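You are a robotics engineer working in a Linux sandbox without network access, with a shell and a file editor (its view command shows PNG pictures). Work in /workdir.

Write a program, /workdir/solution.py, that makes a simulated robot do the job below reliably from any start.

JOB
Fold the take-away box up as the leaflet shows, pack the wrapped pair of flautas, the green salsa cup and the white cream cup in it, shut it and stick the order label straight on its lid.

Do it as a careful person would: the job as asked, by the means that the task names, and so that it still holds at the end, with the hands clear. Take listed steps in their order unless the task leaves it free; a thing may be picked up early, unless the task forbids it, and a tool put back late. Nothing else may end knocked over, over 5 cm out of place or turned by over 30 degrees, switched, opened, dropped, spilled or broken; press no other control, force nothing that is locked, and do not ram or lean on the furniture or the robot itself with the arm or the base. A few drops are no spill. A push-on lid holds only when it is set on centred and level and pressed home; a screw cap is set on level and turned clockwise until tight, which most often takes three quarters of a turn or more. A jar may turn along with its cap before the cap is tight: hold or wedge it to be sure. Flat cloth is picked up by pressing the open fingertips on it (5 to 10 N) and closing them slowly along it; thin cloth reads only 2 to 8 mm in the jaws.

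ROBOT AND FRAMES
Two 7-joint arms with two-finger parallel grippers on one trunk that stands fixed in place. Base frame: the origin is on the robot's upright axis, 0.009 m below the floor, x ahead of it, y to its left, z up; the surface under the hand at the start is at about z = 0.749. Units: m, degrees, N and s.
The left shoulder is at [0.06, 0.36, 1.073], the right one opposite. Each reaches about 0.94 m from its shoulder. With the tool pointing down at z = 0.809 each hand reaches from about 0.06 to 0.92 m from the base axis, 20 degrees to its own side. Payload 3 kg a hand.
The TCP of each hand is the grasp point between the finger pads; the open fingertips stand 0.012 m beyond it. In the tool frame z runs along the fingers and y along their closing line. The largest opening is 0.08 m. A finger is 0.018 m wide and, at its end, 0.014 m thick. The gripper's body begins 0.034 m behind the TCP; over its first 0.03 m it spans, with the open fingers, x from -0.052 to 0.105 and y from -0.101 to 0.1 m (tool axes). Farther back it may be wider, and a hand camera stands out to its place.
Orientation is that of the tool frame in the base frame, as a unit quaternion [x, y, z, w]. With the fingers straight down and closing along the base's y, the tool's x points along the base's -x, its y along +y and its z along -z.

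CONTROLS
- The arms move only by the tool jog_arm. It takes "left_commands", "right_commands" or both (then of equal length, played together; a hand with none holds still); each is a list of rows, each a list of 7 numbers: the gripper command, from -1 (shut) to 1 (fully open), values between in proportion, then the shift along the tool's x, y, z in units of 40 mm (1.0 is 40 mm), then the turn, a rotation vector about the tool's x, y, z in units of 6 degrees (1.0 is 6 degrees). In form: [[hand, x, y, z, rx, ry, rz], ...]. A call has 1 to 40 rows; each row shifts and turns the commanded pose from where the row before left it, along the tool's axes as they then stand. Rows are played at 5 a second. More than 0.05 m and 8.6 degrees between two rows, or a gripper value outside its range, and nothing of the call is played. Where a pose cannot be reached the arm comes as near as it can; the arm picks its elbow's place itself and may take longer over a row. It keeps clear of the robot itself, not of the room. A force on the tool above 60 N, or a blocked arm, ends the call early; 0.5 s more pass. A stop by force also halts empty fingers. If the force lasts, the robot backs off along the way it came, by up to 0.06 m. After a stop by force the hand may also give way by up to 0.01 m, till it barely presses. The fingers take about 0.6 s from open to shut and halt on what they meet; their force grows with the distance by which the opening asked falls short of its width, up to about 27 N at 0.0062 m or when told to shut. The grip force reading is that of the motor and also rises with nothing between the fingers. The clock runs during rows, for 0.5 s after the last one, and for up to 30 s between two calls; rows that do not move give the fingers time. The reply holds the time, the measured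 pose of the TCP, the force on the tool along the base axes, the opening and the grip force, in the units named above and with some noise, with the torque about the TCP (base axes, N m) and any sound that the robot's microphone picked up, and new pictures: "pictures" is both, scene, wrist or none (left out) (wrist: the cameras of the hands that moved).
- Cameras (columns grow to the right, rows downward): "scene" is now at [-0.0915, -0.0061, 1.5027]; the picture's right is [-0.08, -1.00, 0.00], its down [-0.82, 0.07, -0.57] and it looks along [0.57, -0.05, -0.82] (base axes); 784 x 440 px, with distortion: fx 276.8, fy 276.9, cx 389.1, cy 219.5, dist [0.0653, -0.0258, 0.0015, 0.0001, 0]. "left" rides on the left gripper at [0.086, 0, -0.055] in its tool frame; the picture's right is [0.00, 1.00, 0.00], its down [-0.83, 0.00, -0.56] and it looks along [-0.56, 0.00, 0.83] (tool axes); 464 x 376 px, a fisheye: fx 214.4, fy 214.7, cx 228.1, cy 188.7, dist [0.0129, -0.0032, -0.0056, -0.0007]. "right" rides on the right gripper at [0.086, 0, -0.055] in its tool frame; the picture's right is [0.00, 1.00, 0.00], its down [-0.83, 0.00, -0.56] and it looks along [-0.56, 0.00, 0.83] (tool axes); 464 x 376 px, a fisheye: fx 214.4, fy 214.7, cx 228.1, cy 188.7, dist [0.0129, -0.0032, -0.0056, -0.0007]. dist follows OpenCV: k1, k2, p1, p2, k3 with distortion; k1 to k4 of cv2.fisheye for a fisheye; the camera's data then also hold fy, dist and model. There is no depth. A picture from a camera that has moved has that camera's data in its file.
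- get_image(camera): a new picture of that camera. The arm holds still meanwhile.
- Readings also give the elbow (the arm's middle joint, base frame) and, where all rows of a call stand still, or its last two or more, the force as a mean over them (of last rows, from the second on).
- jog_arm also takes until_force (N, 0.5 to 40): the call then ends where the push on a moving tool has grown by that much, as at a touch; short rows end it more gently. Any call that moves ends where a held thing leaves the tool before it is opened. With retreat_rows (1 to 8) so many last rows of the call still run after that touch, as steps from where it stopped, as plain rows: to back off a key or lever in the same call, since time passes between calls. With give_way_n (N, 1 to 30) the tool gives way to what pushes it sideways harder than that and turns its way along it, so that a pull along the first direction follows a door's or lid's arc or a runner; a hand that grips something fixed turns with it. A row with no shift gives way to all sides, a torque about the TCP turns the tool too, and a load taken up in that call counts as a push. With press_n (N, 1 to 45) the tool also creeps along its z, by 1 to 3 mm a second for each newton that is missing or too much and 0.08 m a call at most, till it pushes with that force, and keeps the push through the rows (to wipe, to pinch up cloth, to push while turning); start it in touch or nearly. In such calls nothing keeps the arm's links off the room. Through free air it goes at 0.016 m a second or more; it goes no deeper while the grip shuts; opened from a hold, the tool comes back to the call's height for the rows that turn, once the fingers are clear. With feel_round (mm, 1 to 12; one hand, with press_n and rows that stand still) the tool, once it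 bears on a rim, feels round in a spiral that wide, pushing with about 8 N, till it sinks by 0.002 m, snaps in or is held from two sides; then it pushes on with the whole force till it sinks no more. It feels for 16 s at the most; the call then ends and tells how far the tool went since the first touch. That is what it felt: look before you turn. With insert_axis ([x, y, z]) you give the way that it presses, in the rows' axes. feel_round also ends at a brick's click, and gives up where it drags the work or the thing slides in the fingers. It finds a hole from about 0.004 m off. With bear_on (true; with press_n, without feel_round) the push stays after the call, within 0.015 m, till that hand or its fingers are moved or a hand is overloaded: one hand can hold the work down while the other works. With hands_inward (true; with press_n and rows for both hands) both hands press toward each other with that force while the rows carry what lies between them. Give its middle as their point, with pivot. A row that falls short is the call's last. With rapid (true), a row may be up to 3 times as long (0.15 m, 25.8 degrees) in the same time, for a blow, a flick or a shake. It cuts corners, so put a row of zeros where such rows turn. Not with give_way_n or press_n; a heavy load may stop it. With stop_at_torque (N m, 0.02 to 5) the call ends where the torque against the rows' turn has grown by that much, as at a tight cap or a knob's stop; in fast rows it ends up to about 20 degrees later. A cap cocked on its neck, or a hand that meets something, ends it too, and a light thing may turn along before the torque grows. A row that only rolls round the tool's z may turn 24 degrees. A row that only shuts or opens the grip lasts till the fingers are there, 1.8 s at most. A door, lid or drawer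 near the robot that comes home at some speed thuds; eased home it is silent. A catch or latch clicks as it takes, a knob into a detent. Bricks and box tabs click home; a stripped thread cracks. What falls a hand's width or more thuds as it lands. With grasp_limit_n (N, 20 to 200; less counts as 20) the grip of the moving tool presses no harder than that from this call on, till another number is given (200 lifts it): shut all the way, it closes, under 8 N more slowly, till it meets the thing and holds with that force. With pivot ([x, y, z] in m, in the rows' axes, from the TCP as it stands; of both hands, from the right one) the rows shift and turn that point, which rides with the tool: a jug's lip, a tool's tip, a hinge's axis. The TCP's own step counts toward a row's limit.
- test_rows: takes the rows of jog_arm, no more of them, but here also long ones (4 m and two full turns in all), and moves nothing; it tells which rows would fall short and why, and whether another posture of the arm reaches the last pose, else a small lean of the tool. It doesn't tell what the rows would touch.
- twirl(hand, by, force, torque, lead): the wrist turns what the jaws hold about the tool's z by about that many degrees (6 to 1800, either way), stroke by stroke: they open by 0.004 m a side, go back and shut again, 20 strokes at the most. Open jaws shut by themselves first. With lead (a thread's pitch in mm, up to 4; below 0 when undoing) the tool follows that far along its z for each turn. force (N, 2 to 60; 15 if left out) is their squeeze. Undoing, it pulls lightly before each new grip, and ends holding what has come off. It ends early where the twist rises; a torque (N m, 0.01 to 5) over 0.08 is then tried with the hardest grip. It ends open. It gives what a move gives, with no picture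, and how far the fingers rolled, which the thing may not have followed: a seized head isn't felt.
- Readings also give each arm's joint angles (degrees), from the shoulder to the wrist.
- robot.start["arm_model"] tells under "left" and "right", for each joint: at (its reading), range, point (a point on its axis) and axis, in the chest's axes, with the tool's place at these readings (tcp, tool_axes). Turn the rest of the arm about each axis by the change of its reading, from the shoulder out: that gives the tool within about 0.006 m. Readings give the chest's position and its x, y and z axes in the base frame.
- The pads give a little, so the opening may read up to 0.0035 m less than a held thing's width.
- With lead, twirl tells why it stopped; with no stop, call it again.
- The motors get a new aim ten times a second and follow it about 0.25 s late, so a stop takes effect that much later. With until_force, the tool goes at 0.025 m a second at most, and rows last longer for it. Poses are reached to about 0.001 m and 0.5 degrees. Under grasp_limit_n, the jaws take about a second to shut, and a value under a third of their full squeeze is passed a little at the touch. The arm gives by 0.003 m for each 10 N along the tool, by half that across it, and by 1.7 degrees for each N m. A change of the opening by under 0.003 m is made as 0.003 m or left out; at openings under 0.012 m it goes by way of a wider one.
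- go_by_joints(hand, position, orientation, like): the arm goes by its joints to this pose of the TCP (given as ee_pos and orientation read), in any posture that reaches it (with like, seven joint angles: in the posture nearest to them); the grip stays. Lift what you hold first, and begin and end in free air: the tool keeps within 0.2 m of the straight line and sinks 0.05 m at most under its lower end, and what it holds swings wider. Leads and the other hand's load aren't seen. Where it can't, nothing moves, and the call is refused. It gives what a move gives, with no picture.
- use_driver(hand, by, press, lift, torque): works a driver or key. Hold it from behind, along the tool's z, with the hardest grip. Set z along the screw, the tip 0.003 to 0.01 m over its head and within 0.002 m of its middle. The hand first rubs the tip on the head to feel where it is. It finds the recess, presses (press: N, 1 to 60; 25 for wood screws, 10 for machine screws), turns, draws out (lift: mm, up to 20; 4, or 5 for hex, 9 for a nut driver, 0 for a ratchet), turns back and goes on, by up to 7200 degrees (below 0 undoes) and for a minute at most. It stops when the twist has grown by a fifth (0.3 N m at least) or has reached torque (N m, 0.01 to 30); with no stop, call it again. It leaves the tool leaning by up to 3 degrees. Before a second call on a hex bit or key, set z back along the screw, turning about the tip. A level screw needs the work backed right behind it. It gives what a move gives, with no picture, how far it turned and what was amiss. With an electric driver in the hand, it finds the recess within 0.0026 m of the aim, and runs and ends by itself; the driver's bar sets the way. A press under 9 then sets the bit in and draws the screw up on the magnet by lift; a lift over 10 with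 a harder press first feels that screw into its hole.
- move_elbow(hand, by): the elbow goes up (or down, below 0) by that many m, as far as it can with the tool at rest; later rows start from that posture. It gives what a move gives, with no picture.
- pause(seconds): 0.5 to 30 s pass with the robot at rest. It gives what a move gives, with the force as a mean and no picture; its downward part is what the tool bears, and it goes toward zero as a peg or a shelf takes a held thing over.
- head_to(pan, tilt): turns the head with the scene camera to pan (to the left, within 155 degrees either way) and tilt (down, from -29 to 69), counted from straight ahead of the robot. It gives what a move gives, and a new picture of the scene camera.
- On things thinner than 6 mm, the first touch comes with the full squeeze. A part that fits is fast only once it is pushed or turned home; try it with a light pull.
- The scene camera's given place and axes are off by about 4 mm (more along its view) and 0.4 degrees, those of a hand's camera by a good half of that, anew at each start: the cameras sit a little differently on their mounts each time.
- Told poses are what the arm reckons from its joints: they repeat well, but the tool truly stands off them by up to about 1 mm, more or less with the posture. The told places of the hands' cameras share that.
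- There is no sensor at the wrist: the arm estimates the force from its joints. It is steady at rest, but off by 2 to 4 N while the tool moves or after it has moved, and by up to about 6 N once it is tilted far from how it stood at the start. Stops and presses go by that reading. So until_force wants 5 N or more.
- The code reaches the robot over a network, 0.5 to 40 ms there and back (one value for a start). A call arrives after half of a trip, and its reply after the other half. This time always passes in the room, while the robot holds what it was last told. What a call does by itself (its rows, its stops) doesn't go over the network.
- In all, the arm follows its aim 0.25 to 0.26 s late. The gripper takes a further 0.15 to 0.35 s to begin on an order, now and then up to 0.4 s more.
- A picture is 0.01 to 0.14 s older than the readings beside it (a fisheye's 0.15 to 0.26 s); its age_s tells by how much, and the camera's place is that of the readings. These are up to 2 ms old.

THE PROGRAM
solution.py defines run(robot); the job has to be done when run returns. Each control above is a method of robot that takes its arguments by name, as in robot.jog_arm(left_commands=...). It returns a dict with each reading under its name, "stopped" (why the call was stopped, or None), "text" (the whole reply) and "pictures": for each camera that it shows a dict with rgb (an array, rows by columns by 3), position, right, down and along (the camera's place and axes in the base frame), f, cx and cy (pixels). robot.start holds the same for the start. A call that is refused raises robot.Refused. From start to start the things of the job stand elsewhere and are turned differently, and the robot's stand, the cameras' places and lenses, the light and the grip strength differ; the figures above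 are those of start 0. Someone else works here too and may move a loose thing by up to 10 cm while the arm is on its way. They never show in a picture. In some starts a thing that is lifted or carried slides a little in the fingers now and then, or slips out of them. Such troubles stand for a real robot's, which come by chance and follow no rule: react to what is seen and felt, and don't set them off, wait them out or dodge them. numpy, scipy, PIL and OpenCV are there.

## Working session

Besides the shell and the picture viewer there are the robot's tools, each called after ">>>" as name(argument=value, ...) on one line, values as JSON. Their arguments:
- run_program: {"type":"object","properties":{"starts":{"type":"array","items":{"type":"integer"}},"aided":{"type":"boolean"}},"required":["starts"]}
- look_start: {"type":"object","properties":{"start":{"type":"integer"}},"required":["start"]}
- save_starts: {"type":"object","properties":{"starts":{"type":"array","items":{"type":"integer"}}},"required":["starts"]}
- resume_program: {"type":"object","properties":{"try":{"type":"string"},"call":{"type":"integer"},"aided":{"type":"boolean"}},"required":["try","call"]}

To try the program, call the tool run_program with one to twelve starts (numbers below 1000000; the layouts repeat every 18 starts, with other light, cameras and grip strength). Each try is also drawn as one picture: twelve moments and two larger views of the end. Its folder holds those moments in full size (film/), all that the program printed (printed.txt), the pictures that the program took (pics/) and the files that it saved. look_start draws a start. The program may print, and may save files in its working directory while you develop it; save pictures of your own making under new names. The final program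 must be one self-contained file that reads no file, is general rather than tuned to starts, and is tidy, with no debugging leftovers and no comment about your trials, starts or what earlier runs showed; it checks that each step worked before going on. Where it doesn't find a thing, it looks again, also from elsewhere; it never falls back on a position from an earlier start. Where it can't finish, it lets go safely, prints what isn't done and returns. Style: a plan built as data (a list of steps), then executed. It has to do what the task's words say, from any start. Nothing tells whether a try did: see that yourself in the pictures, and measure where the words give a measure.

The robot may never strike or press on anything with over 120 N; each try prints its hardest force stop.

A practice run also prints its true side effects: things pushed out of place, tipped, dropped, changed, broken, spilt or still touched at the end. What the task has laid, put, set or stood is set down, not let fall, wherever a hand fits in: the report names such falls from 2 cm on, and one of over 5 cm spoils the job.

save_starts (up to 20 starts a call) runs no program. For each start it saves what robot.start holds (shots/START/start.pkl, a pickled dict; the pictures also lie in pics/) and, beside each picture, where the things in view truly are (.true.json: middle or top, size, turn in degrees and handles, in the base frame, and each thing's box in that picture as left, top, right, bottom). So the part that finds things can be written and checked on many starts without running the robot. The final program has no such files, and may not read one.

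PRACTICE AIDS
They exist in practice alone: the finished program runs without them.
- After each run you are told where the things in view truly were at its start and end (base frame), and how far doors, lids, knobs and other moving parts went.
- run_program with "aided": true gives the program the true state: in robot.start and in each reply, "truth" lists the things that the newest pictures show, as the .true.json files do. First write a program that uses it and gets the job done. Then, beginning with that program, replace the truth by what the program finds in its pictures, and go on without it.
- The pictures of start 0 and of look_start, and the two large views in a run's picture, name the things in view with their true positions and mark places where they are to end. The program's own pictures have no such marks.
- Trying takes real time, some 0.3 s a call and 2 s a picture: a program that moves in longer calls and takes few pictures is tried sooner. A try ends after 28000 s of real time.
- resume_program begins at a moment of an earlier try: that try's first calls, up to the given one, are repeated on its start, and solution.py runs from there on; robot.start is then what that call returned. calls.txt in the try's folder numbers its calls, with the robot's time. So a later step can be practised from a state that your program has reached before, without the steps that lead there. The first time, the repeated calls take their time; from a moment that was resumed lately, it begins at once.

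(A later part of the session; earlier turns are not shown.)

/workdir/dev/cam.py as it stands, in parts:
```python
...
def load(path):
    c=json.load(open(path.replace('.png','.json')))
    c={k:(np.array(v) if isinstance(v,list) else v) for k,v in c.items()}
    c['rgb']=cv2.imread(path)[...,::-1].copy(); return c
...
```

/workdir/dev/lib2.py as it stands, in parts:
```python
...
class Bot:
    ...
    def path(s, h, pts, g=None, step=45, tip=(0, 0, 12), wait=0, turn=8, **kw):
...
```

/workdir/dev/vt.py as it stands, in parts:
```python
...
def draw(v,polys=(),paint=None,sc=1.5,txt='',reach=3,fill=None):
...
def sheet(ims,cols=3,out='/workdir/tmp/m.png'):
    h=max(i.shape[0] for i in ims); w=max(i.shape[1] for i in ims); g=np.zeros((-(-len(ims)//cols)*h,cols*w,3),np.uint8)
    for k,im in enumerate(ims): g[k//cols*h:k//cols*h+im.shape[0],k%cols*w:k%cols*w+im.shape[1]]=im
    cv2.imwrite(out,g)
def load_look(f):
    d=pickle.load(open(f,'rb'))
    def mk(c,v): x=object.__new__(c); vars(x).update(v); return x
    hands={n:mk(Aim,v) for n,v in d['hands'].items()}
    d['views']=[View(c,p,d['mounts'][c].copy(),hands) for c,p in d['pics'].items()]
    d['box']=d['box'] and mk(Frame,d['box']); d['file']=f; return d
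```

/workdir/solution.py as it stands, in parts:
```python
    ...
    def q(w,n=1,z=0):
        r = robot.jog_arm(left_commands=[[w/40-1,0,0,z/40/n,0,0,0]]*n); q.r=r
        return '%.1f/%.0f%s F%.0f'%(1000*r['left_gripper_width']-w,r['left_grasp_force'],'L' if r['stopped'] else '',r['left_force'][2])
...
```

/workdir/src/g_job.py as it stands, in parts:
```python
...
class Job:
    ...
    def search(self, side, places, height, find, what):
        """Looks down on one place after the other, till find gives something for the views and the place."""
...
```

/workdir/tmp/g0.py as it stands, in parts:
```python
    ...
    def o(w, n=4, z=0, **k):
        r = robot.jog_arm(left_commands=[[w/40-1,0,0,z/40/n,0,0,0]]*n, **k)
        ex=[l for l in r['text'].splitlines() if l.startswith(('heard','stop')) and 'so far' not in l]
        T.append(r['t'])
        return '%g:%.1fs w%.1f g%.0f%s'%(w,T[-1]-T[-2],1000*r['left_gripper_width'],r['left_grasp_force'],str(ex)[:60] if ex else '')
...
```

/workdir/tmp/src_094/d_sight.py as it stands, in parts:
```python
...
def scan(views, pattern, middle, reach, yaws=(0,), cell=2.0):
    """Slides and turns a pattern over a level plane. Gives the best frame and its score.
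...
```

```bash
cd /workdir && cat src/d_sight.py src/e_find.py && cat dev/vt.py
```

```text
# ---------------------------------------------------------------- pictures

def ramp(value, low, high):
    return np.clip((value - low) / (high - low), 0, 1)


def rectangle(x0, x1, y0, y1, z=0.0):
    return np.array([(x0, y0, z), (x1, y0, z), (x1, y1, z), (x0, y1, z)], float)


def disc(radius, z=0.0):
    angles = np.arange(0, 360, 10)
    return np.stack([radius * cos(angles), radius * sin(angles), np.full(len(angles), z)], 1)


def hand_blocks(opening):
    """Point clouds, in tool axes from the fingertips, whose hulls enclose a hand."""
    def block(xs, ys, ups):
        return np.array([(x, y, -up) for x in xs for y in ys for up in ups], float)

    half = opening / 2
    parts = [block((-20, 19), (y, y + 26), (47, 110)) for y in range(-104, 104, 26)]
    for s in (-1, 1):
        parts.append(np.vstack([block((-11, 11), (s * (half - 2), s * (half + 15)), (-2,)),
                                block((-12, 12), (s * (half - 2), s * (half + 28)), (35, 50))]))
    return parts, [block((-55, 45), (-45, 45), (50, 280)), block((30, 112), (-18, 18), (55, 110))]


class View:
    """A picture with its camera. The mount holds the camera's shift and turn from its told place."""

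    def __init__(self, camera, picture, mount, hands):
        self.camera, self.lens, self.mount = camera, picture, mount
        self.rgb = cv2.GaussianBlur(np.asarray(picture['rgb'], np.float32), (0, 0), 0.7)
        self.position = 1000 * np.asarray(picture['position'], float)
        self.axes = np.array([picture['right'], picture['down'], picture['along']], float)
        self.paints = {}
        rows, columns = np.indices(self.rgb.shape[:2])
        inside = np.hypot(columns - picture['cx'], rows - picture['cy']) < picture['f'] * 1.06
        self.clear = np.float32(inside | (picture['model'] != 'fisheye'))
        for name, hand in hands.items():
            near, far = hand_blocks(hand.opening)
            for part in near if name == camera else near + far:
                points = hand.place + part @ hand.axes.T
                if np.all((points - self.position) @ self.axes[2] > -20):
                    cv2.fillConvexPoly(self.clear, cv2.convexHull(np.int32(self.project(points))), 0.0)

    def project(self, points, mount=None):
        mount = self.mount if mount is None else mount
        ray = (np.asarray(points, float) - self.position) @ self.axes.T - mount[:3]
        x, y, z = np.moveaxis(ray - np.cross(np.radians(mount[3:]), ray), -1, 0)
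        k = self.lens['dist']
        if self.lens['model'] == 'fisheye':
            r = np.hypot(x, y) + 1e-9
            angle = np.arctan2(r, z)
            scale = angle * np.polyval([*k[::-1], 1], np.minimum(angle, 1.3) ** 2) / r
            x, y = x * scale, y * scale
        else:
            z = np.maximum(z, np.hypot(x, y) / 20 + 1e-6)
            x, y = x / z, y / z
            r2 = np.minimum(x * x + y * y, 3.0)
            scale = np.polyval([k[4], k[1], k[0], 1], r2) + 2 * k[2] * y + 2 * k[3] * x
            x, y = x * scale + k[3] * r2, y * scale + k[2] * r2
        return np.stack([self.lens['f'] * x + self.lens['cx'], self.lens['fy'] * y + self.lens['cy']], -1)

    def paint(self, name):
        """How much each pixel is of the named colour, from 0 to 1."""
        if name not in self.paints:
            self.paints[name] = np.float32(PAINTS[name](*np.moveaxis(self.rgb + 4, -1, 0)))
        return self.paints[name]

    def plan(self, image, grid):
        """The image as seen at a grid of points, and where it is known."""
        pixels = self.project(grid)
        return sample(image, pixels), sample(self.clear, pixels)


def sample(image, pixels):
    return cv2.remap(image, np.float32(pixels[..., 0]), np.float32(pixels[..., 1]), cv2.INTER_LINEAR)


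def greyness(r, g, b):
    return np.minimum(np.minimum(r, g), b) / np.maximum(np.maximum(r, g), b)


def filled(paint):
    return np.maximum(paint, ndimage.binary_erosion(ndimage.binary_fill_holes(paint > 0.4)))


def roughness(image):
    return cv2.blur(np.abs(image - cv2.GaussianBlur(image, (0, 0), 4)), (9, 9))


PAINTS = {
    'green': lambda r, g, b: ramp(1 - np.maximum(r, b) / g, 0.05, 0.15),
    'lime': lambda r, g, b: ramp(g / r, 0.9, 1.0) * ramp(1 - b / g, 0.12, 0.28) * ramp(r / b, 1.0, 1.15),
    'pink': lambda r, g, b: filled(ramp(r / g, 1.2, 1.35) * ramp((r - g) / np.maximum(r - b, 1), 0.68, 0.8)),
    'orange': lambda r, g, b: ramp(1 - b / r, 0.38, 0.6) * ramp(g / b, 1.15, 1.35) * ramp(r / g, 1.1, 1.25),
    'white': lambda r, g, b: ramp(greyness(r, g, b), 0.72, 0.86) * ramp(g, 60, 200),
    'dim white': lambda r, g, b: ramp(greyness(r, g, b), 0.62, 0.78) * ramp(r, 25, 55),
    'pale': lambda r, g, b: ramp(g / np.maximum(r, b), 0.8, 0.95) * ramp(r, 60, 130),
    'checked': lambda r, g, b: ramp(roughness(g / r), 0.04, 0.1) * ramp(cv2.blur(r / np.maximum(g, b), (9, 9)), 1.05, 1.15),
    'grey': lambda r, g, b: ramp(greyness(r + 25, g + 25, b + 25), 0.68, 0.9),
    'light': lambda r, g, b: np.minimum(np.minimum(r, g), b) / 255,
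}


def level_grid(middle, reach, cell):
    """Points of a level plane around the middle; rows run along x, columns along y."""
    xs, ys = (cell * np.arange(-(n // cell), n // cell + 1) for n in np.broadcast_to(reach, 2))
    return np.stack([*np.meshgrid(xs, ys, indexing='ij'), np.zeros((len(xs), len(ys)))], -1) + middle


def scan(views, pattern, middle, reach, yaws=(0,), cell=2.0):
    """Slides and turns a pattern over a level plane. Gives the best frame and its score.

    The pattern lists (paint, polygons, margin, weight): the polygons are to show the paint,
    and a margin around them is not.
    """
    size = cell * np.ceil(max(np.linalg.norm(np.vstack(polygons), axis=1).max() + margin
                              for _, polygons, margin, _ in pattern) / cell)
    places, grid = level_grid(middle, reach, cell), level_grid(middle, np.add(reach, size), cell)
    eye = np.mean([view.position for view in views], 0) - middle
    maps = {}
    for paint in {part[0] for part in pattern}:
        seen, known = np.swapaxes([view.plan(view.paint(paint), grid) for view in views], 0, 1)
        maps[paint] = ((seen * known).sum(0) + 0.003) / (known.sum(0) + 0.01)
    best = (None, -np.inf)
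    for yaw in yaws:
        scores = 0
        for paint, polygons, margin, weight in pattern:
            outside = np.ones((2 * round(size / cell) + 1,) * 2, np.uint8)
            for polygon in polygons:
                rays = polygon @ rz(yaw).T - eye
                flat = eye - rays * eye[2] / np.minimum(rays[:, 2:], -eye[2] / 4)
                cv2.fillPoly(outside, [np.int32(np.round((flat[:, 1::-1] + size) / cell * 16))], 0, shift=4)
            distance = cell * cv2.distanceTransform(outside, cv2.DIST_L2, 5)
            inner, ring = distance == 0, (distance > 0) & (distance <= margin)
            template = np.float32(inner / inner.sum() - ring / max(ring.sum(), 1))
            scores = scores + weight * cv2.matchTemplate(maps[paint], template, cv2.TM_CCORR)
        if scores.max() > best[1]:
            best = Frame(*places[np.unravel_index(scores.argmax(), scores.shape)], yaw), float(scores.max())
    return best


def trace(view, polygons, paint, reach):
    """Follows the outline of some polygons in a picture and finds the edge that is near it.

    Gives for each find its blend of the polygons' corners, the edge's pixel and the normal,
    and how many places were tried.
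    """
    corners = np.vstack(polygons)
    ends = np.cumsum([len(polygon) for polygon in polygons])
    following = np.concatenate([np.roll(ring, -1) for ring in np.split(np.arange(len(corners)), ends[:-1])])
    counts = np.ceil(np.linalg.norm(corners[following] - corners, axis=1) / 7 + 1e-6).astype(int)
    first = np.repeat(np.arange(len(corners)), counts)
    starts = np.concatenate([np.arange(n) / n for n in counts])[:, None]
    own, rise = np.eye(len(corners))[first], np.eye(len(corners))[following[first]] - np.eye(len(corners))[first]
    blend = own + (starts + 0.5 / counts[first, None]) * rise
    begins, pixels = view.project((own + starts * rise) @ corners), view.project(blend @ corners)
    normals = (pixels - begins)[:, ::-1] * (1, -1)
    normals /= np.linalg.norm(normals, axis=1, keepdims=True) + 1e-9

    cover = np.zeros([3 * n for n in view.clear.shape], np.uint8)
    for ring in np.split(begins, np.cumsum(counts)[ends[:-1] - 1]):
        cv2.fillPoly(cover, [np.int32(np.round(ring * 24))], 255, shift=3)
    near = sample(cover, 3 * (pixels[:, None] + np.array([-5, -3, -0.7, 0.7, 3, 5])[:, None] * normals[:, None])) > 127
    outward, inward = near[:, :2].all(1) & ~near[:, 3:].any(1), near[:, 4:].all(1) & ~near[:, :3].any(1)
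    normals[inward] *= -1
    offsets = np.arange(-reach - 3, reach + 3.1, 0.5)
    lines = pixels[:, None] + offsets[:, None] * normals[:, None]
    known = ndimage.minimum_filter1d(sample(view.clear, lines), 13) > 0.99
    tried = (outward | inward) & known[:, len(offsets) // 2]

    colours = sample(view.rgb, lines)
    if paint:
        shares = sample(view.paint(paint), lines)
        steps = (shares[:, :-12] + shares[:, 4:-8] - shares[:, 8:-4] - shares[:, 12:]) / 2
    else:
        steps = np.sqrt(np.linalg.norm(np.log((colours[:, 3:-9] + 20) / (colours[:, 9:-3] + 20)), axis=2)) * 1.5
    steps = steps * known[:, 6:-6]
    pick = np.argmax(steps * (1 - 0.3 * np.abs(offsets[6:-6]) / reach), 1)
    each = np.arange(len(pick))
    window = colours[each[:, None], pick[:, None] + np.arange(13)]
    contrast = window[:, 0] - window[:, -1]
    mix = np.einsum('ijk,ik->ij', window - window[:, -1:], contrast) / (np.sum(contrast ** 2, 1, keepdims=True) + 1e-6)
    edges = pixels + (offsets[pick] + 0.5 * (np.clip(mix, 0, 1).sum(1) - 0.5))[:, None] * normals
    found = tried & (steps[each, pick] > 0.4)
    return blend[found], edges[found], normals[found], int(tried.sum())


class Fit:
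    """Fits a shape's outline to the edges in some pictures.

    The shape makes polygons from the values; the slack tells how far each value may be off.
    It finds the values, their spread and the share of the outline that lies on an edge.
    The mounts of the cameras named in adjust are fitted too.
    """

    def __init__(self, views, shape, guess, slack, paint=None, reaches=(14, 8, 4, 3), adjust=()):
        count = len(guess)
        prior = np.concatenate([guess, np.zeros(6 * len(adjust))])
        slack = np.concatenate([slack, np.tile([2, 2, 3, 0.2, 0.2, 0.2], len(adjust))])
        change = np.zeros(len(prior))

        def misses(change):
            values = prior + slack * change
            corners = np.vstack(shape(values[:count]))
            mounts = dict(zip(adjust, values[count:].reshape(-1, 6)))
            return np.concatenate([np.sum((view.project(blend @ corners, mounts.get(view.camera)) - edges) * normals, 1)
                                   for view, (blend, edges, normals, _) in zip(views, finds)])

        for reach in reaches:
            finds = [trace(view, shape((prior + slack * change)[:count]), paint, reach) for view in views]
            for _ in range(4):
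                miss = misses(change)
                slopes = np.stack([(misses(change + 1e-3 * unit) - miss) / 1e-3 for unit in np.eye(len(change))], 1)
                weighted = slopes.T / (1 + (miss / (0.3 * reach)) ** 2) / max(4, reach)
                firmness = weighted @ slopes + np.eye(len(change))
                change = change - np.linalg.solve(firmness, weighted @ miss + change)
        values = prior + slack * change
        self.values, self.mounts = values[:count], dict(zip(adjust, values[count:].reshape(-1, 6)))
        self.spread = (slack * np.sqrt(np.diag(np.linalg.inv(firmness))))[:count]
        self.share = np.sum(np.abs(misses(change)) < 2) / max(sum(find[3] for find in finds), 20)


# ---------------------------------------------------------------- finding the things

BOARD, FOOD_HEIGHT, FLAUTAS_WIDTH, FEEDER_HEIGHT = 8.0, 25.0, 50.0, 75.0
FLAUTAS, SALSA, CREAM = 'flautas', 'salsa cup', 'cream cup'
LABEL = rectangle(-57, 57, -38, 38)
FEEDER = rectangle(-34, 85, -60, 60)
FLAUTA_ENDS = [rectangle(-64, -32, -24, 24), rectangle(32, 64, -24, 24)]
PATTERNS = {
    'label': [('grey', [LABEL, FEEDER, FEEDER - (0, 0, FEEDER_HEIGHT)], 30, 0.5), ('light', [LABEL], 14, 1.0)],
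    'board': [('pink', [rectangle(-86, 86, -101, 101)], 20, 1.0)],
    FLAUTAS: [('orange', FLAUTA_ENDS, 9, 0.6), ('checked', [rectangle(-25, 25, -25, 25, 8)], 14, 0.5)],
    SALSA: [('lime', [disc(27)], 9, 0.7), ('lime', [disc(17)], 0, -0.4), ('white', [disc(18)], 8, 0.3),
            ('pale', [disc(27)], 9, 0.3)],
    CREAM: [('white', [disc(27)], 9, 1.0), ('lime', [disc(27)], 0, -1.5)],
}
PACKED_PATTERNS = {
    FLAUTAS: PATTERNS[FLAUTAS],
    SALSA: [('dim white', [disc(18)], 6, 1.0)],
    CREAM: [('dim white', [disc(27)], 6, 1.0)],
}


def box_faces(frame, angles):
    return [frame.to_base(face) for skin in (-CARD / 2, CARD / 2) for face in folded(angles, skin)]


def hanging_label(droop, sag):
    """The label's outline from a level grip on its near right corner: it droops along and sags across."""
    slopes = droop * (1 - (1 - ramp(np.arange(12), 0.8, 11)) ** 3)
    spine = np.cumsum([(-9, 0, 0)] + [9.5 * np.array((cos(slope), 0, -sin(slope))) for slope in slopes], 0)
    return np.vstack([spine - (0, 12, 0), spine[::-1] + (0, 64, 0)]) @ rx(-sag).T


def find_table_edge(views, height):
    """A frame on the table's near edge, with x into the table: the straight step in colour that all views share."""
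    grid = level_grid((345, -50, height), (165, 330), 3.0)
    steps, weights = 0, 0.5
    for view in views:
        colours, known = view.plan(np.log(view.rgb + 30), grid)
        step, known = colours[4:] - colours[:-4], known[4:] * known[:-4]
        steps, weights = steps + known * np.minimum(np.linalg.norm(step, axis=2) + step[..., 0], 0.5), weights + known
    steps, across = np.float32(steps / weights), grid[0, :, 1] - grid[0, :, 1].mean()
    best = (None, 0.15)
    for yaw in np.arange(-15, 15.1, 0.5):
        rows = np.arange(len(steps))[:, None] - across * np.tan(np.radians(yaw)) / 3
        along = sample(steps, np.stack([np.indices(rows.shape)[1], rows], -1))
        scores = ndimage.uniform_filter1d(np.percentile(along, 25, axis=1), 3)
        if scores.max() > best[1]:
            best = Frame(*grid[scores.argmax() + 2].mean(0), yaw), scores.max()
    return best[0]


def rim(polygon):
    """Points all along a polygon's outline."""
    return np.vstack(np.linspace(polygon, np.roll(polygon, -1, 0), 40))


class Eyes:
    """Takes pictures and keeps what they told about the things."""

    def __init__(self, robot, arms):
        self.robot, self.arms = robot, arms
        self.mounts = {camera: np.zeros(6) for camera in ('scene', 'left', 'right')}
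        self.box, self.creases = None, {}
        self.label, self.board, self.food = None, None, {}

    def views_in(self, reply):
        hands = {name: self.arms.measured(side, self.arms.width(side)) for side, name in NAME.items()}
        return [View(camera, picture, self.mounts[camera], hands) for camera, picture in reply['pictures'].items()]

    def look(self, *cameras):
        self.arms.rest(0.5)
        return [view for camera in cameras for view in self.views_in(self.robot.get_image(camera=camera))]

    def find_blank(self, views):
        frame, score = scan(views, [('green', folded({}), 25, 1)], (500, 0, 745), (300, 450), range(-180, 180, 5), 5.0)
        if score > 0.6:
            self.box = frame
            self.gauge([view for view in views if view.camera != 'scene'], 15)
        return self.box

    def gauge(self, views, height_slack):
        """Fits the flat blank and the mounts of the hand cameras to views from several sides."""
        fit = Fit(views, lambda values: box_faces(Frame(*values), {}), [*self.box.origin, self.box.yaw],
                  [20, 20, height_slack, 6], 'green', adjust=('left', 'right'))
        if fit.share < 0.8:
            raise Trouble('the views of the flat box do not agree')
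        self.box = Frame(*fit.values)
        for camera, mount in fit.mounts.items():
            self.mounts[camera][:] = mount

    def find_box(self, views, *loose):
        """Measures the box's place and the angles of the named creases. Tells how far the place was off."""
        def shape(values):
            return box_faces(Frame(*values[:2], old.origin[2], values[2]), {**self.creases, **dict(zip(loose, values[3:]))})

        def fit_from(frame, bent=1.0):
            return Fit(views, shape, [*frame.origin[:2], frame.yaw, *[bent * self.creases.get(name, 0) for name in loose]],
                       [10, 10, 4] + [12] * len(loose), 'green')

        old = self.box
        fit = fit_from(old)
        if fit.share < 0.8:
            faces = folded(self.creases)
            lift = (0, 0, np.vstack(faces)[:, 2].mean())
            frame, _ = scan(views[:1], [('green', [face - lift for face in faces], 25, 1)], old.origin + lift, 130,
                            old.yaw + np.arange(-45, 46, 5), 4.0)
            fit = max(fit, fit_from(frame), key=lambda f: f.share)
            sprung_back = max((fit_from(old, bent) for bent in (0.75, 0.5, 0.25)), key=lambda f: f.share)
            fit = sprung_back if sprung_back.share > fit.share + 0.1 else fit
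        if fit.share < 0.5:
            raise Trouble('the box does not look as it should')
        self.box = Frame(*fit.values[:2], old.origin[2], fit.values[2])
        self.creases.update(zip(loose, fit.values[3:]))
        return self.box.gap(old)

    def find_board(self, views, middle, reach=160):
        """The corners of the board that the food lies on."""
        def shape(values):
            x, y, yaw, length, width = values
            return [Frame(x, y, middle[2], yaw).to_base(rectangle(-length, length, -width, width, z)) for z in (0, -BOARD)]

        frame, score = scan(views, PATTERNS['board'], middle, reach, range(-90, 90, 6), 5.0)
        if score < 0.35:
            return None
        fit = Fit(views, shape, [*frame.origin[:2], frame.yaw, 86, 101], [15, 15, 6, 10, 10], 'pink', (24, 14, 8, 4))
        return shape(fit.values)[0]

    def find_food(self, views, name, middle, reach, patterns=PATTERNS):
        """The frame of a piece of food, with the origin under its middle, at the given middle's height."""
        lift = (0, 0, 0.6 * FOOD_HEIGHT if name == FLAUTAS else FOOD_HEIGHT)
        frame, score = scan(views, patterns[name], np.add(middle, lift), reach, range(-90, 90, 6) if name == FLAUTAS else (0,))
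        if score < 0.33:
            return None
        frame, _ = scan(views, patterns[name], frame.origin, 8, frame.yaw + np.arange(-6, 7) if name == FLAUTAS else (0,), 1.0)
        return Frame(*(frame.origin - lift), frame.yaw)

    def measure_cup(self, views, frame):
        """The diameter of a cup's lid."""
        fits = [Fit(views, lambda values: [disc(values[3])[::2] * 1.008 + values[:3]],
                    [*frame.to_base((0, 0, FOOD_HEIGHT - 1.5)), radius], [4, 4, 2, 4], reaches=(6, 4, 3))
                for radius in (31, 29, 27, 25)]
        return 2 * max(fits, key=lambda fit: fit.share - ramp(abs(fit.values[3] - 27.5), 4, 8)).values[3]

    def find_label(self, views, middle, reach=160):
        """The frame of the label on its feeder, with x toward its far end."""
        frame, score = scan(views, PATTERNS['label'], middle, reach, range(-72, 73, 4), 4.0)
        if score < 0.35:
            return None
        return frame if views[0].camera == 'scene' else self.fit_label(views, frame)

    def fit_label(self, views, frame):
        fit = Fit(views, lambda values: [Frame(*values[:2], frame.origin[2], values[2]).to_base(LABEL)],
                  [*frame.origin[:2], frame.yaw], [8, 8, 5], reaches=(10, 5, 3))
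        return Frame(*fit.values[:2], frame.origin[2], fit.values[2]) if fit.share > 0.4 else None

    def find_held_label(self, views, grip):
        """The frame in which the label hangs; it is that of the grip if the label has not slid."""
        fits = [Fit(views, lambda values: [Frame(*values[:2], grip.origin[2], values[2]).to_base(hanging_label(*values[3:]))],
                    [*grip.origin[:2], grip.yaw + turn, 17, 8], [8, 8, 6, 6, 3], 'pale', (24, 14, 8, 4, 3))
                for turn in (0, -12, 12)]
        fit = max(fits, key=lambda fit: round(fit.share, 1))
        return Frame(*fit.values[:2], grip.origin[2], fit.values[2]) if fit.share > 0.6 else None
"""helpers for offline vision tests"""
import sys, pickle, glob, json, time, numpy as np, cv2
sys.path.insert(0,'/workdir/dev')
from cols import truth
for f in sorted(glob.glob('/workdir/src/*.py')): exec(compile(open(f).read(),f,'exec'))
np.set_printoptions(precision=1,suppress=True,linewidth=200)
def hands_of(r):
    out={}
    for n in ('left','right'):
        ax=Rotation.from_quat(r[n+'_orientation']).as_matrix()
        out[n]=Aim(1000*np.array(r[n+'_ee_pos'])+12*ax[:,2],ax@DOWN,1000*r[n+'_gripper_width'])
    return out
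def start_views(s):
    r=pickle.load(open(f'/workdir/shots/{s}/start.pkl','rb'))
    return {c:View(c,p,np.zeros(6),hands_of(r)) for c,p in r['pictures'].items()}
def draw(v,polys=(),paint=None,sc=1.5,txt='',reach=3,fill=None):
    im=cv2.resize(np.uint8((v.rgb/255)**.8*255*(.5+.5*v.clear[...,None]))[...,::-1],None,fx=sc,fy=sc,interpolation=cv2.INTER_CUBIC)
    if fill: im[...,2]=np.maximum(im[...,2],cv2.resize(np.uint8(255*v.paint(fill)),im.shape[1::-1]))
    px=lambda p:tuple(np.int32(((p+.5)*sc-.5)*8).tolist())
    for P in polys:
        q=v.project(np.vstack([np.linspace(a,b,8) for a,b in zip(P,np.roll(P,-1,0))]))
        l=im.copy(); cv2.polylines(l,[np.int32(((q+.5)*sc-.5)*8)],True,(255,0,255),1,cv2.LINE_AA,3); im=cv2.addWeighted(l,.5,im,.5,0)
    if len(polys) and paint!='no':
        b,e,n,_=trace(v,polys,paint,reach)
        for p in e: cv2.circle(im,px(p),10,(0,0,255),-1,cv2.LINE_AA,3)
    if v.camera!='scene': im=im[::-1,::-1].copy()
    cv2.putText(im,txt,(4,16),0,.5,(0,255,255),1); return im
def sheet(ims,cols=3,out='/workdir/tmp/m.png'):
    h=max(i.shape[0] for i in ims); w=max(i.shape[1] for i in ims); g=np.zeros((-(-len(ims)//cols)*h,cols*w,3),np.uint8)
    for k,im in enumerate(ims): g[k//cols*h:k//cols*h+im.shape[0],k%cols*w:k%cols*w+im.shape[1]]=im
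    cv2.imwrite(out,g)
def load_look(f):
    d=pickle.load(open(f,'rb'))
    def mk(c,v): x=object.__new__(c); vars(x).update(v); return x
    hands={n:mk(Aim,v) for n,v in d['hands'].items()}
    d['views']=[View(c,p,d['mounts'][c].copy(),hands) for c,p in d['pics'].items()]
    d['box']=d['box'] and mk(Frame,d['box']); d['file']=f; return d
```

```bash
cd /workdir && cat src/a_head.py && cat dev/ed.py dev/sum.sh dev/st.sh
```

```text
"""Folds the take-away box, packs it, shuts it and labels it.

Lengths are in mm and angles in degrees. The box frame has its origin on the table
under the middle of the box's floor, u (x) toward the lid, v (y) to the left, z up.
"""
import re
import time
from collections import namedtuple
from contextlib import suppress

import cv2
import numpy as np
from scipy import ndimage
from scipy.spatial.transform import Rotation

import re
def sub(f, a, b):
    p='/workdir/'+(f if '/' in f else 'src/'+f+'.py'); s=open(p).read(); assert s.count(a)==1, (f, s.count(a), a[:60]); open(p,'w').write(s.replace(a,b))
def meth(f, name, new):
    """replace a whole def (any indent)"""
    p='/workdir/src/'+f+'.py'; s=open(p).read()
    m=re.search(r'^( *)def %s\(.*\n(?:(?:\1 .*)?\n)*?(?=\n*(?:\Z|(?!\1 |\n)))'%name, s, re.M); assert m, name
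    open(p,'w').write(s[:m.start()]+new.lstrip('\n')+s[m.end():])
# short summary of the last N runs: steps reached, troubles, odd replies
for d in $(ls -d /workdir/runs/* | tail -${1:-1}); do echo "#### $(basename $d)"; awk '/^==/{s=$2; w=$0} /TROUBLE|FAILED|stopped|short|thud|crack|Error|reach|clear|cup D/{if($1!="==" && $0 !~ /TOUCH|left the tool/) {sub(/hand out of reach, approached as far as the arm can/,"SHORT"); print s":"substr($0,1,190)}} END{if($1!="END")print w; else print $0}' $d/log.txt | tr -s ' '; done
# usage: st.sh RUNDIR FROM TO
awk -v a=$2 -v b=${3:-$2} '/^==/{s=$2} s>=a&&s<=b' $(ls -d /workdir/runs/$1* | head -1)/log.txt | tr -s ' ' | cut -c1-260
```

```bash
cd /workdir
sh dev/st.sh 095_start55 28 | head -30; sh dev/st.sh 095_start65 0; ls runs/095_start65*; cat runs/095_start65*/printed.txt | cut -c1-200
```

```text
== 28 pack the cream cup @289
 t448 L[486 132 932] w79.6 
 look 35 left box[-1 -0 1] y-1 t0 BW=90 LLW=81 LWT=88 RLW=80 RWT=88 flaut[34 8 15] y0 t0 salsa[-24 -55 15] y63 t0
 cream cup [475 131 0] err [0.1 0.7 0. ]
 t450 L[0 0 110] w79.6 
 look 36 left box[-1 -0 1] y-1 t0 BW=90 LLW=81 LWT=88 RLW=80 RWT=88 flaut[34 8 15] y0 t0 salsa[-24 -55 15] y63 t0
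 cream cup [476 131 0] err [1.1 0.7 0. ]
 t452 L[0 0 40] w79.6 
 look 37 left box[-1 -0 1] y-1 t0 BW=92 LWT=88 RLW=80 RWT=88 flaut[34 8 15] y0 t0 salsa[-24 -55 15] y63 t0
 cream cup None 
TROUBLE the cream cup is no longer to be seen
 look 38 left right box[-1 -0 1] y-1 t0 BW=92 LWT=88 RLW=80 RWT=88 flaut[34 8 15] y0 t0 salsa[-24 -55 15] y63 t0
 t456 L[476 131 892] w79.6 
 t458 L[486 131 932] w79.6 
 look 39 left box[-1 -0 1] y-1 t0 BW=90 LLW=81 LWT=88 RLW=80 RWT=88 flaut[34 8 15] y0 t0 salsa[-24 -55 15] y63 t0
 cream cup [475 131 0] err [0.1 0.7 0. ]
 t460 L[0 0 110] w79.6 
 look 40 left box[-1 -0 1] y-1 t0 BW=90 LLW=81 LWT=88 RLW=80 RWT=88 flaut[34 8 15] y0 t0 salsa[-24 -55 15] y63 t0
 cream cup [476 131 0] err [1.1 0.7 0. ]
 t462 L[0 0 40] w79.6 
 look 41 left box[-1 -0 1] y-1 t0 BW=92 LWT=88 RLW=80 RWT=88 flaut[34 8 15] y0 t0 salsa[-24 -55 15] y63 t0
 cream cup None 
TROUBLE the cream cup is no longer to be seen
 look 42 left right box[-1 -0 1] y-1 t0 BW=92 LWT=88 RLW=80 RWT=88 flaut[34 8 15] y0 t0 salsa[-24 -55 15] y63 t0
 t466 L[476 131 892] w79.6 
 t468 L[486 131 932] w79.6 
 look 43 left box[-1 -0 1] y-1 t0 BW=90 LLW=81 LWT=88 RLW=80 RWT=88 flaut[34 8 15] y0 t0 salsa[-24 -55 15] y63 t0
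 cream cup [475 131 0] err [0.1 0.7 0. ]
 t470 L[0 0 110] w79.6 
 look 44 left box[-1 -0 1] y-1 t0 BW=90 LLW=81 LWT=88 RLW=80 RWT=88 flaut[34 8 15] y0 t0 salsa[-24 -55 15] y63 t0
== 0 survey the table @0
 gauge [481.1 9.8 745.6 -48.3] err [ 2.1 -0.2 0.6 -0.3] [-1. 1.7 -3.7 -0.1 -0.2 -0.2] [ 1.1 -1.6 3.8 0.1 -0. 0. ]
 board [412 371 754] err [58.5 58.6 6.1 6.3]
 label [523 -479 32] err [ 5. -1. 0.]
 t3 L[422 371 966] w79.9 R[533 -479 966] w79.9 
 look 0 left right box[-2 -1 0] y0 t0
 t7 L[-40 190 260] w79.9 R[-40 -190 260] w79.9 
 look 1 left right box[-2 -1 0] y0 t0
 t10 L[20 150 170] w79.9 R[20 -150 170] w79.9 
 look 2 left right box[-2 -1 0] y0 t0
 gauge [480. 10. 745. -48.3] err [ 1. -0. 0. -0.3] [ 1.2 1.5 -4.5 -0.1 -0.3 -0.2] [-0.3 -2. 3.6 0.1 0.2 0. ]
TROUBLE the table's edge is not to be seen
 look 3 left right box[-1 -1 1] y0 t0
 gauge [481.2 9.7 745.4 -48.3] err [ 2.2 -0.3 0.4 -0.3] [-1.2 1.6 -3.6 -0.1 -0.2 -0.2] [ 1.2 -1.6 3.6 0.1 -0. 0. ]
 board [412 371 753] err [58.4 58.5 6.1 6.4]
 label [523 -479 32] err [ 5. -1.2 0. ]
 t19 L[422 371 965] w79.9 R[533 -479 965] w79.9 
 look 4 left right box[-2 -1 1] y0 t0
 t23 L[-40 190 260] w79.9 R[-40 -190 260] w79.9 
 look 5 left right box[-2 -1 1] y0 t0
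 t26 L[20 150 170] w79.9 R[20 -150 170] w79.9 
 look 6 left right box[-2 -1 1] y0 t0
 gauge [479.9 10. 744.8 -48.3] err [ 0.9 -0. -0.2 -0.3] [ 1. 1.5 -4.5 -0.1 -0.2 -0.2] [-0.4 -1.9 3.7 0.1 0.2 0. ]
TROUBLE the table's edge is not to be seen
 look 7 left right box[-1 -1 1] y0 t0
GAVE UP
calls.txt
film
film.png
joints.txt
log.txt
look000.pkl
look001.pkl
look002.pkl
look003.pkl
look004.pkl
look005.pkl
look006.pkl
look007.pkl
pics
printed.txt
solution.py
state00.pkl
Trying to survey the table: the table's edge is not to be seen
Trying to survey the table: the table's edge is not to be seen
```

```bash
cd /workdir && cat > tmp/v1.py <<'E'
exec(open('/workdir/dev/vt.py').read())
ims=[]
for f in ('look036','look037'):
    d=load_look(glob.glob('runs/095_start55*/'+f+'.pkl')[0]); v=d['views'][0]
    ims.append(draw(v,sc=1,txt=f))
ims.append(draw(v,sc=1,fill='white'))
for f in ('look001','look002'):
    d=load_look(glob.glob('runs/095_start65*/'+f+'.pkl')[0])
    for v in d['views']: ims.append(draw(v,sc=1,txt=f))
fs=sorted(glob.glob('runs/095_start65*/pics/*scene*png')); print(fs)
if fs: ims.append(cv2.resize(cv2.imread(fs[0]),(464,260)))
sheet(ims,4)
E
python tmp/v1.py; ls runs/095_start65*/pics | head; ls shots | wc -l
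```

```text
['runs/095_start65/pics/000_scene.png']
000_left.json
000_left.png
000_right.json
000_right.png
000_scene.json
000_scene.png
003_left.json
003_left.png
004_right.json
004_right.png
56
```

View /workdir/tmp/m.png

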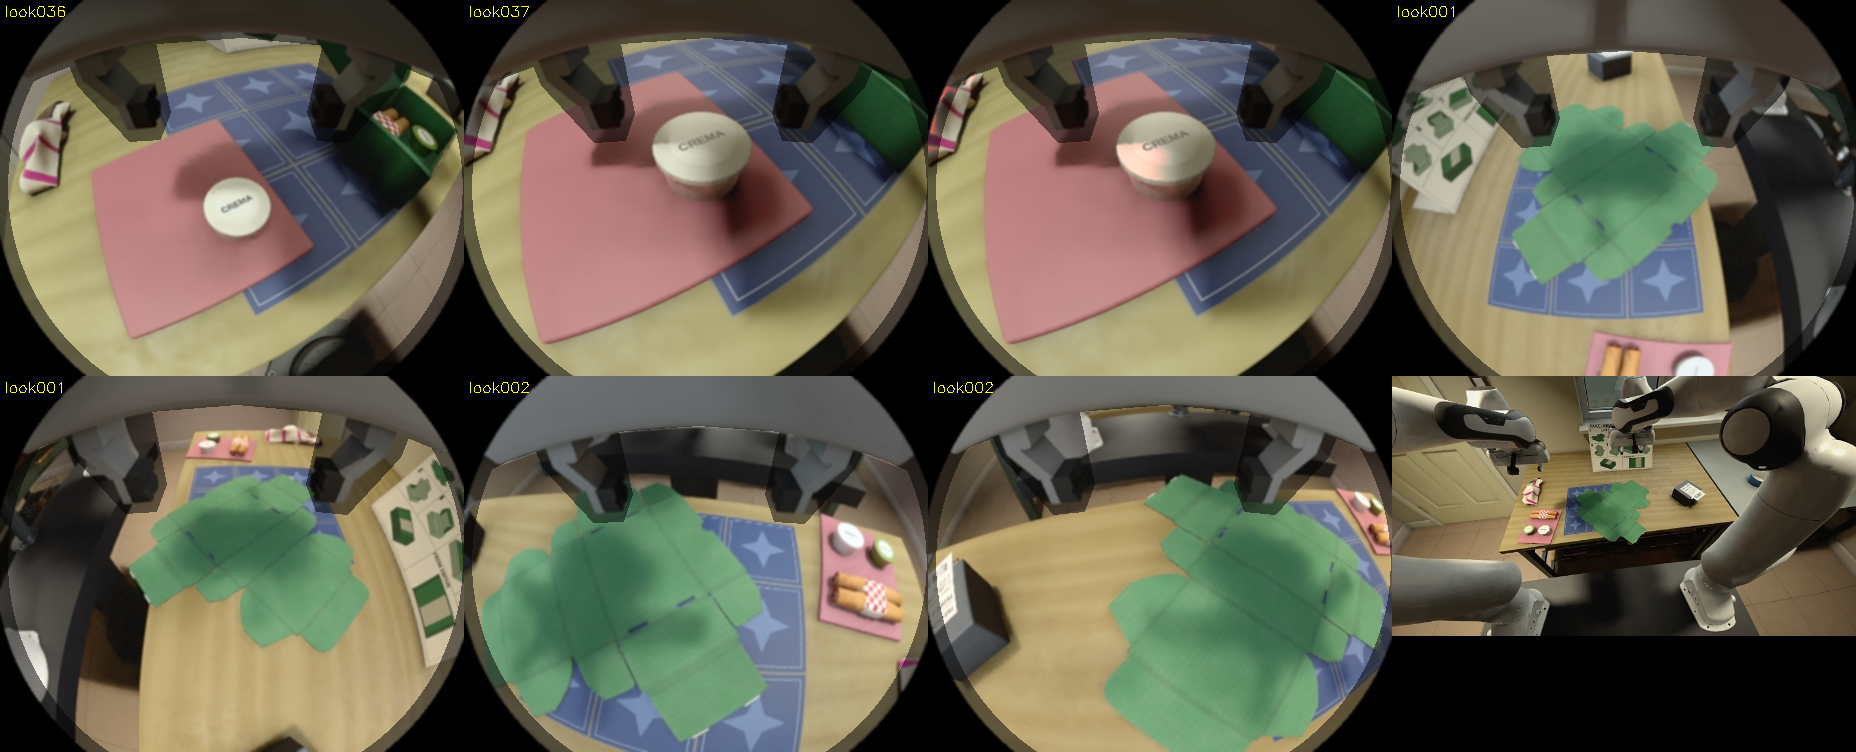

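```bash
cd /workdir && nproc && free -g | head -2 && cat > tmp/ds.py <<'E'
exec(open('/workdir/dev/vt.py').read())
import os,re
TN={FLAUTAS: 'wrapped pair of flautas', SALSA: 'green salsa cup', CREAM: 'white cream cup'}
seen={}; out=[]
for r in sorted(glob.glob('runs/*'))[::-1]:
    m=re.search(r'start(\d+)',r)
    if not m or not os.path.exists(r+'/log.txt'): continue
    s=int(m.group(1)); L=open(r+'/log.txt').read().split('\n'); st=-1; mine=set()
    for i,l in enumerate(L):
        if l.startswith('=='): st=l.split(' @')[0].split(' ',2)[2]
        m=re.match(r'\s+look (\d+) left (?!right)',l)
        if m and str(st).startswith('pack') and ((s,st) not in seen or seen[s,st]==r):
            f=r+'/look%03d.pkl'%int(m.group(1))
            if not os.path.exists(f): continue
            seen[s,st]=r; out.append((s,st,f))
print(len(out),sorted({o[0] for o in out}))
pickle.dump(out,open('tmp/food_looks.pkl','wb'))
E
python tmp/ds.py; ls shots/0 shots/0/pics
```

```text
2
               total        used        free      shared  buff/cache   available
Mem:               3           0           3           0           0           3
439 [0, 1, 2, 3, 4, 5, 6, 7, 8, 9, 10, 11, 12, 13, 14, 15, 16, 17, 54, 55, 56, 57, 58, 59, 60, 61, 62, 63, 64]
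shots/0:
pics
start.pkl

shots/0/pics:
000_left.json
000_left.png
000_left.true.json
000_right.json
000_right.png
000_right.true.json
000_scene.json
000_scene.png
000_scene.true.json
```

```bash
cd /workdir && cat > tmp/ds2.py <<'E'
exec(open('/workdir/dev/vt.py').read())
TN={FLAUTAS: 'wrapped pair of flautas', SALSA: 'green salsa cup', CREAM: 'white cream cup'}
D=[]
for s,st,f in pickle.load(open('tmp/food_looks.pkl','rb')):
    d=pickle.load(open(f,'rb'))
    name=[n for n in TN if n.split()[0] in st][0]
    t=d['T'].get(TN[name])
    if not t or 'hands' not in d: continue
    c=1000*np.array(t['centre']); box=d['box']; table=box['origin'][2]; h=d['hands']['left']; z=h['place'][2]-table
    inbox=np.linalg.norm((c-box['origin'])[:2])<90 and c[2]-table<30
    if c[2]-table>40 or t['tilt']>10: kind='held'
    elif inbox: kind='box'
    else: kind='z%d'%min((198,118,48),key=lambda a:abs(a-z))
    if kind=='z118' and h['opening']<60: kind='left'
    D.append(dict(s=s,name=name,f=f,kind=kind,c=c,yaw=t['yaw'],table=table))
import collections; print(collections.Counter((d['name'],d['kind']) for d in D))
pickle.dump(D,open('tmp/food_ds.pkl','wb'))
E
python tmp/ds2.py
cat > tmp/ev.py <<'E'
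exec(open('/workdir/dev/vt.py').read())
D=pickle.load(open('tmp/food_ds.pkl','rb'))
GAINS=[(1,1,1),(1.04,1,.9),(.93,1,.95),(1.08,1,1.06),(.95,1,1.1),(.7,.7,.7),(1.25,1.25,1.25)]
def ev(name,kinds,pats,gains=GAINS,reach=130):
    for kind in kinds:
        R=[]
        for d in D:
            if d['name']!=name or d['kind']!=kind: continue
            v=load_look(d['f'])['views'][0]; rgb=v.rgb; r=[]
            mid=np.array([*d['c'][:2],d['table']+(CARD if kind=='box' else BOARD)+(15 if name==FLAUTAS else 25)])
            for g in gains:
                v.rgb=np.float32(np.minimum(rgb*g,255)); v.paints={}; q=[]
                for p in pats:
                    F,sc=scan([v],p,mid,24 if kind=='box' else reach,(d['yaw'],) if name==FLAUTAS else (0,))
                    q.append((sc,np.linalg.norm(F.origin-mid)))
                r.append(q)
            R.append((d['s'],r))
        A=np.array([r for _,r in R]); S=np.array([s for s,_ in R])
        for k in range(len(pats)):
            a=A[:,:,k]; print(name,kind,'pat',k,'n',len(a),'plain min %.2f (s%d) med %.2f'%(a[:,0,0].min(),S[a[:,0,0].argmin()],np.median(a[:,0,0])),'| min per gain',' '.join('%.2f'%x for x in a[:,:,0].min(0)),'| max err',a[:,:,1].max(0).round().astype(int), '| fails',int(((a[:,:,0]<.33)|(a[:,:,1]>5)).sum()))
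if __name__=='__main__':
    for n in (FLAUTAS,SALSA,CREAM):
        ev(n,('z198','z118','z48'),[PATTERNS[n]]); ev(n,('box',),[PACKED_PATTERNS[n]])
E
time python tmp/ev.py
```

```text
Counter({('flautas', 'z48'): 39, ('flautas', 'box'): 39, ('flautas', 'z198'): 35, ('flautas', 'z118'): 35, ('cream cup', 'z48'): 31, ('cream cup', 'z198'): 30, ('cream cup', 'z118'): 30, ('salsa cup', 'z198'): 28, ('salsa cup', 'z118'): 28, ('salsa cup', 'z48'): 28, ('salsa cup', 'held'): 27, ('salsa cup', 'box'): 27, ('cream cup', 'held'): 26, ('cream cup', 'box'): 26, ('flautas', 'held'): 10})
flautas z198 pat 0 n 35 plain min 0.66 (s57) med 0.73 | min per gain 0.66 0.62 0.47 0.66 0.50 0.66 0.57 | max err [4 4 4 4 3 4 4] | fails 0
flautas z118 pat 0 n 35 plain min 0.64 (s63) med 0.75 | min per gain 0.64 0.64 0.47 0.64 0.52 0.64 0.63 | max err [4 4 4 4 6 4 6] | fails 2
flautas z48 pat 0 n 39 plain min 0.57 (s63) med 0.69 | min per gain 0.57 0.58 0.43 0.58 0.47 0.57 0.55 | max err [6 6 6 6 6 6 6] | fails 7
flautas box pat 0 n 39 plain min 0.59 (s16) med 0.73 | min per gain 0.59 0.66 0.42 0.68 0.46 0.59 0.59 | max err [6 6 8 8 8 6 6] | fails 9
salsa cup z198 pat 0 n 28 plain min 0.54 (s61) med 0.75 | min per gain 0.54 0.37 0.58 0.41 0.57 0.44 0.50 | max err [3 3 2 3 3 3 3] | fails 0
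salsa cup z118 pat 0 n 28 plain min 0.67 (s61) med 0.77 | min per gain 0.67 0.51 0.67 0.58 0.61 0.56 0.69 | max err [3 3 3 3 3 3 3] | fails 0
salsa cup z48 pat 0 n 28 plain min 0.19 (s17) med 0.63 | min per gain 0.19 0.09 0.22 0.11 0.21 0.16 0.20 | max err [112 113 111 117 104 112 111] | fails 7
salsa cup box pat 0 n 27 plain min 0.61 (s6) med 0.79 | min per gain 0.61 0.14 0.62 0.57 0.57 0.61 0.61 | max err [3 3 3 3 3 3 3] | fails 2
cream cup z198 pat 0 n 30 plain min 0.56 (s61) med 0.82 | min per gain 0.56 0.05 0.32 0.54 0.52 0.38 0.67 | max err [  3 146   3   3   3   3   3] | fails 9
cream cup z118 pat 0 n 30 plain min 0.51 (s61) med 0.83 | min per gain 0.51 0.07 0.43 0.55 0.44 0.35 0.67 | max err [  3 126   3   3   3   3   3] | fails 9
cream cup z48 pat 0 n 31 plain min 0.24 (s55) med 0.66 | min per gain 0.24 0.08 0.06 0.37 0.42 0.08 0.34 | max err [  7 162 103   4   4  11   4] | fails 36
cream cup box pat 0 n 26 plain min 0.58 (s6) med 0.83 | min per gain 0.58 0.49 0.62 0.51 0.53 0.62 0.57 | max err [4 4 4 4 4 4 4] | fails 0
real	0m21.514s
user	0m18.718s
sys	0m2.984s
```

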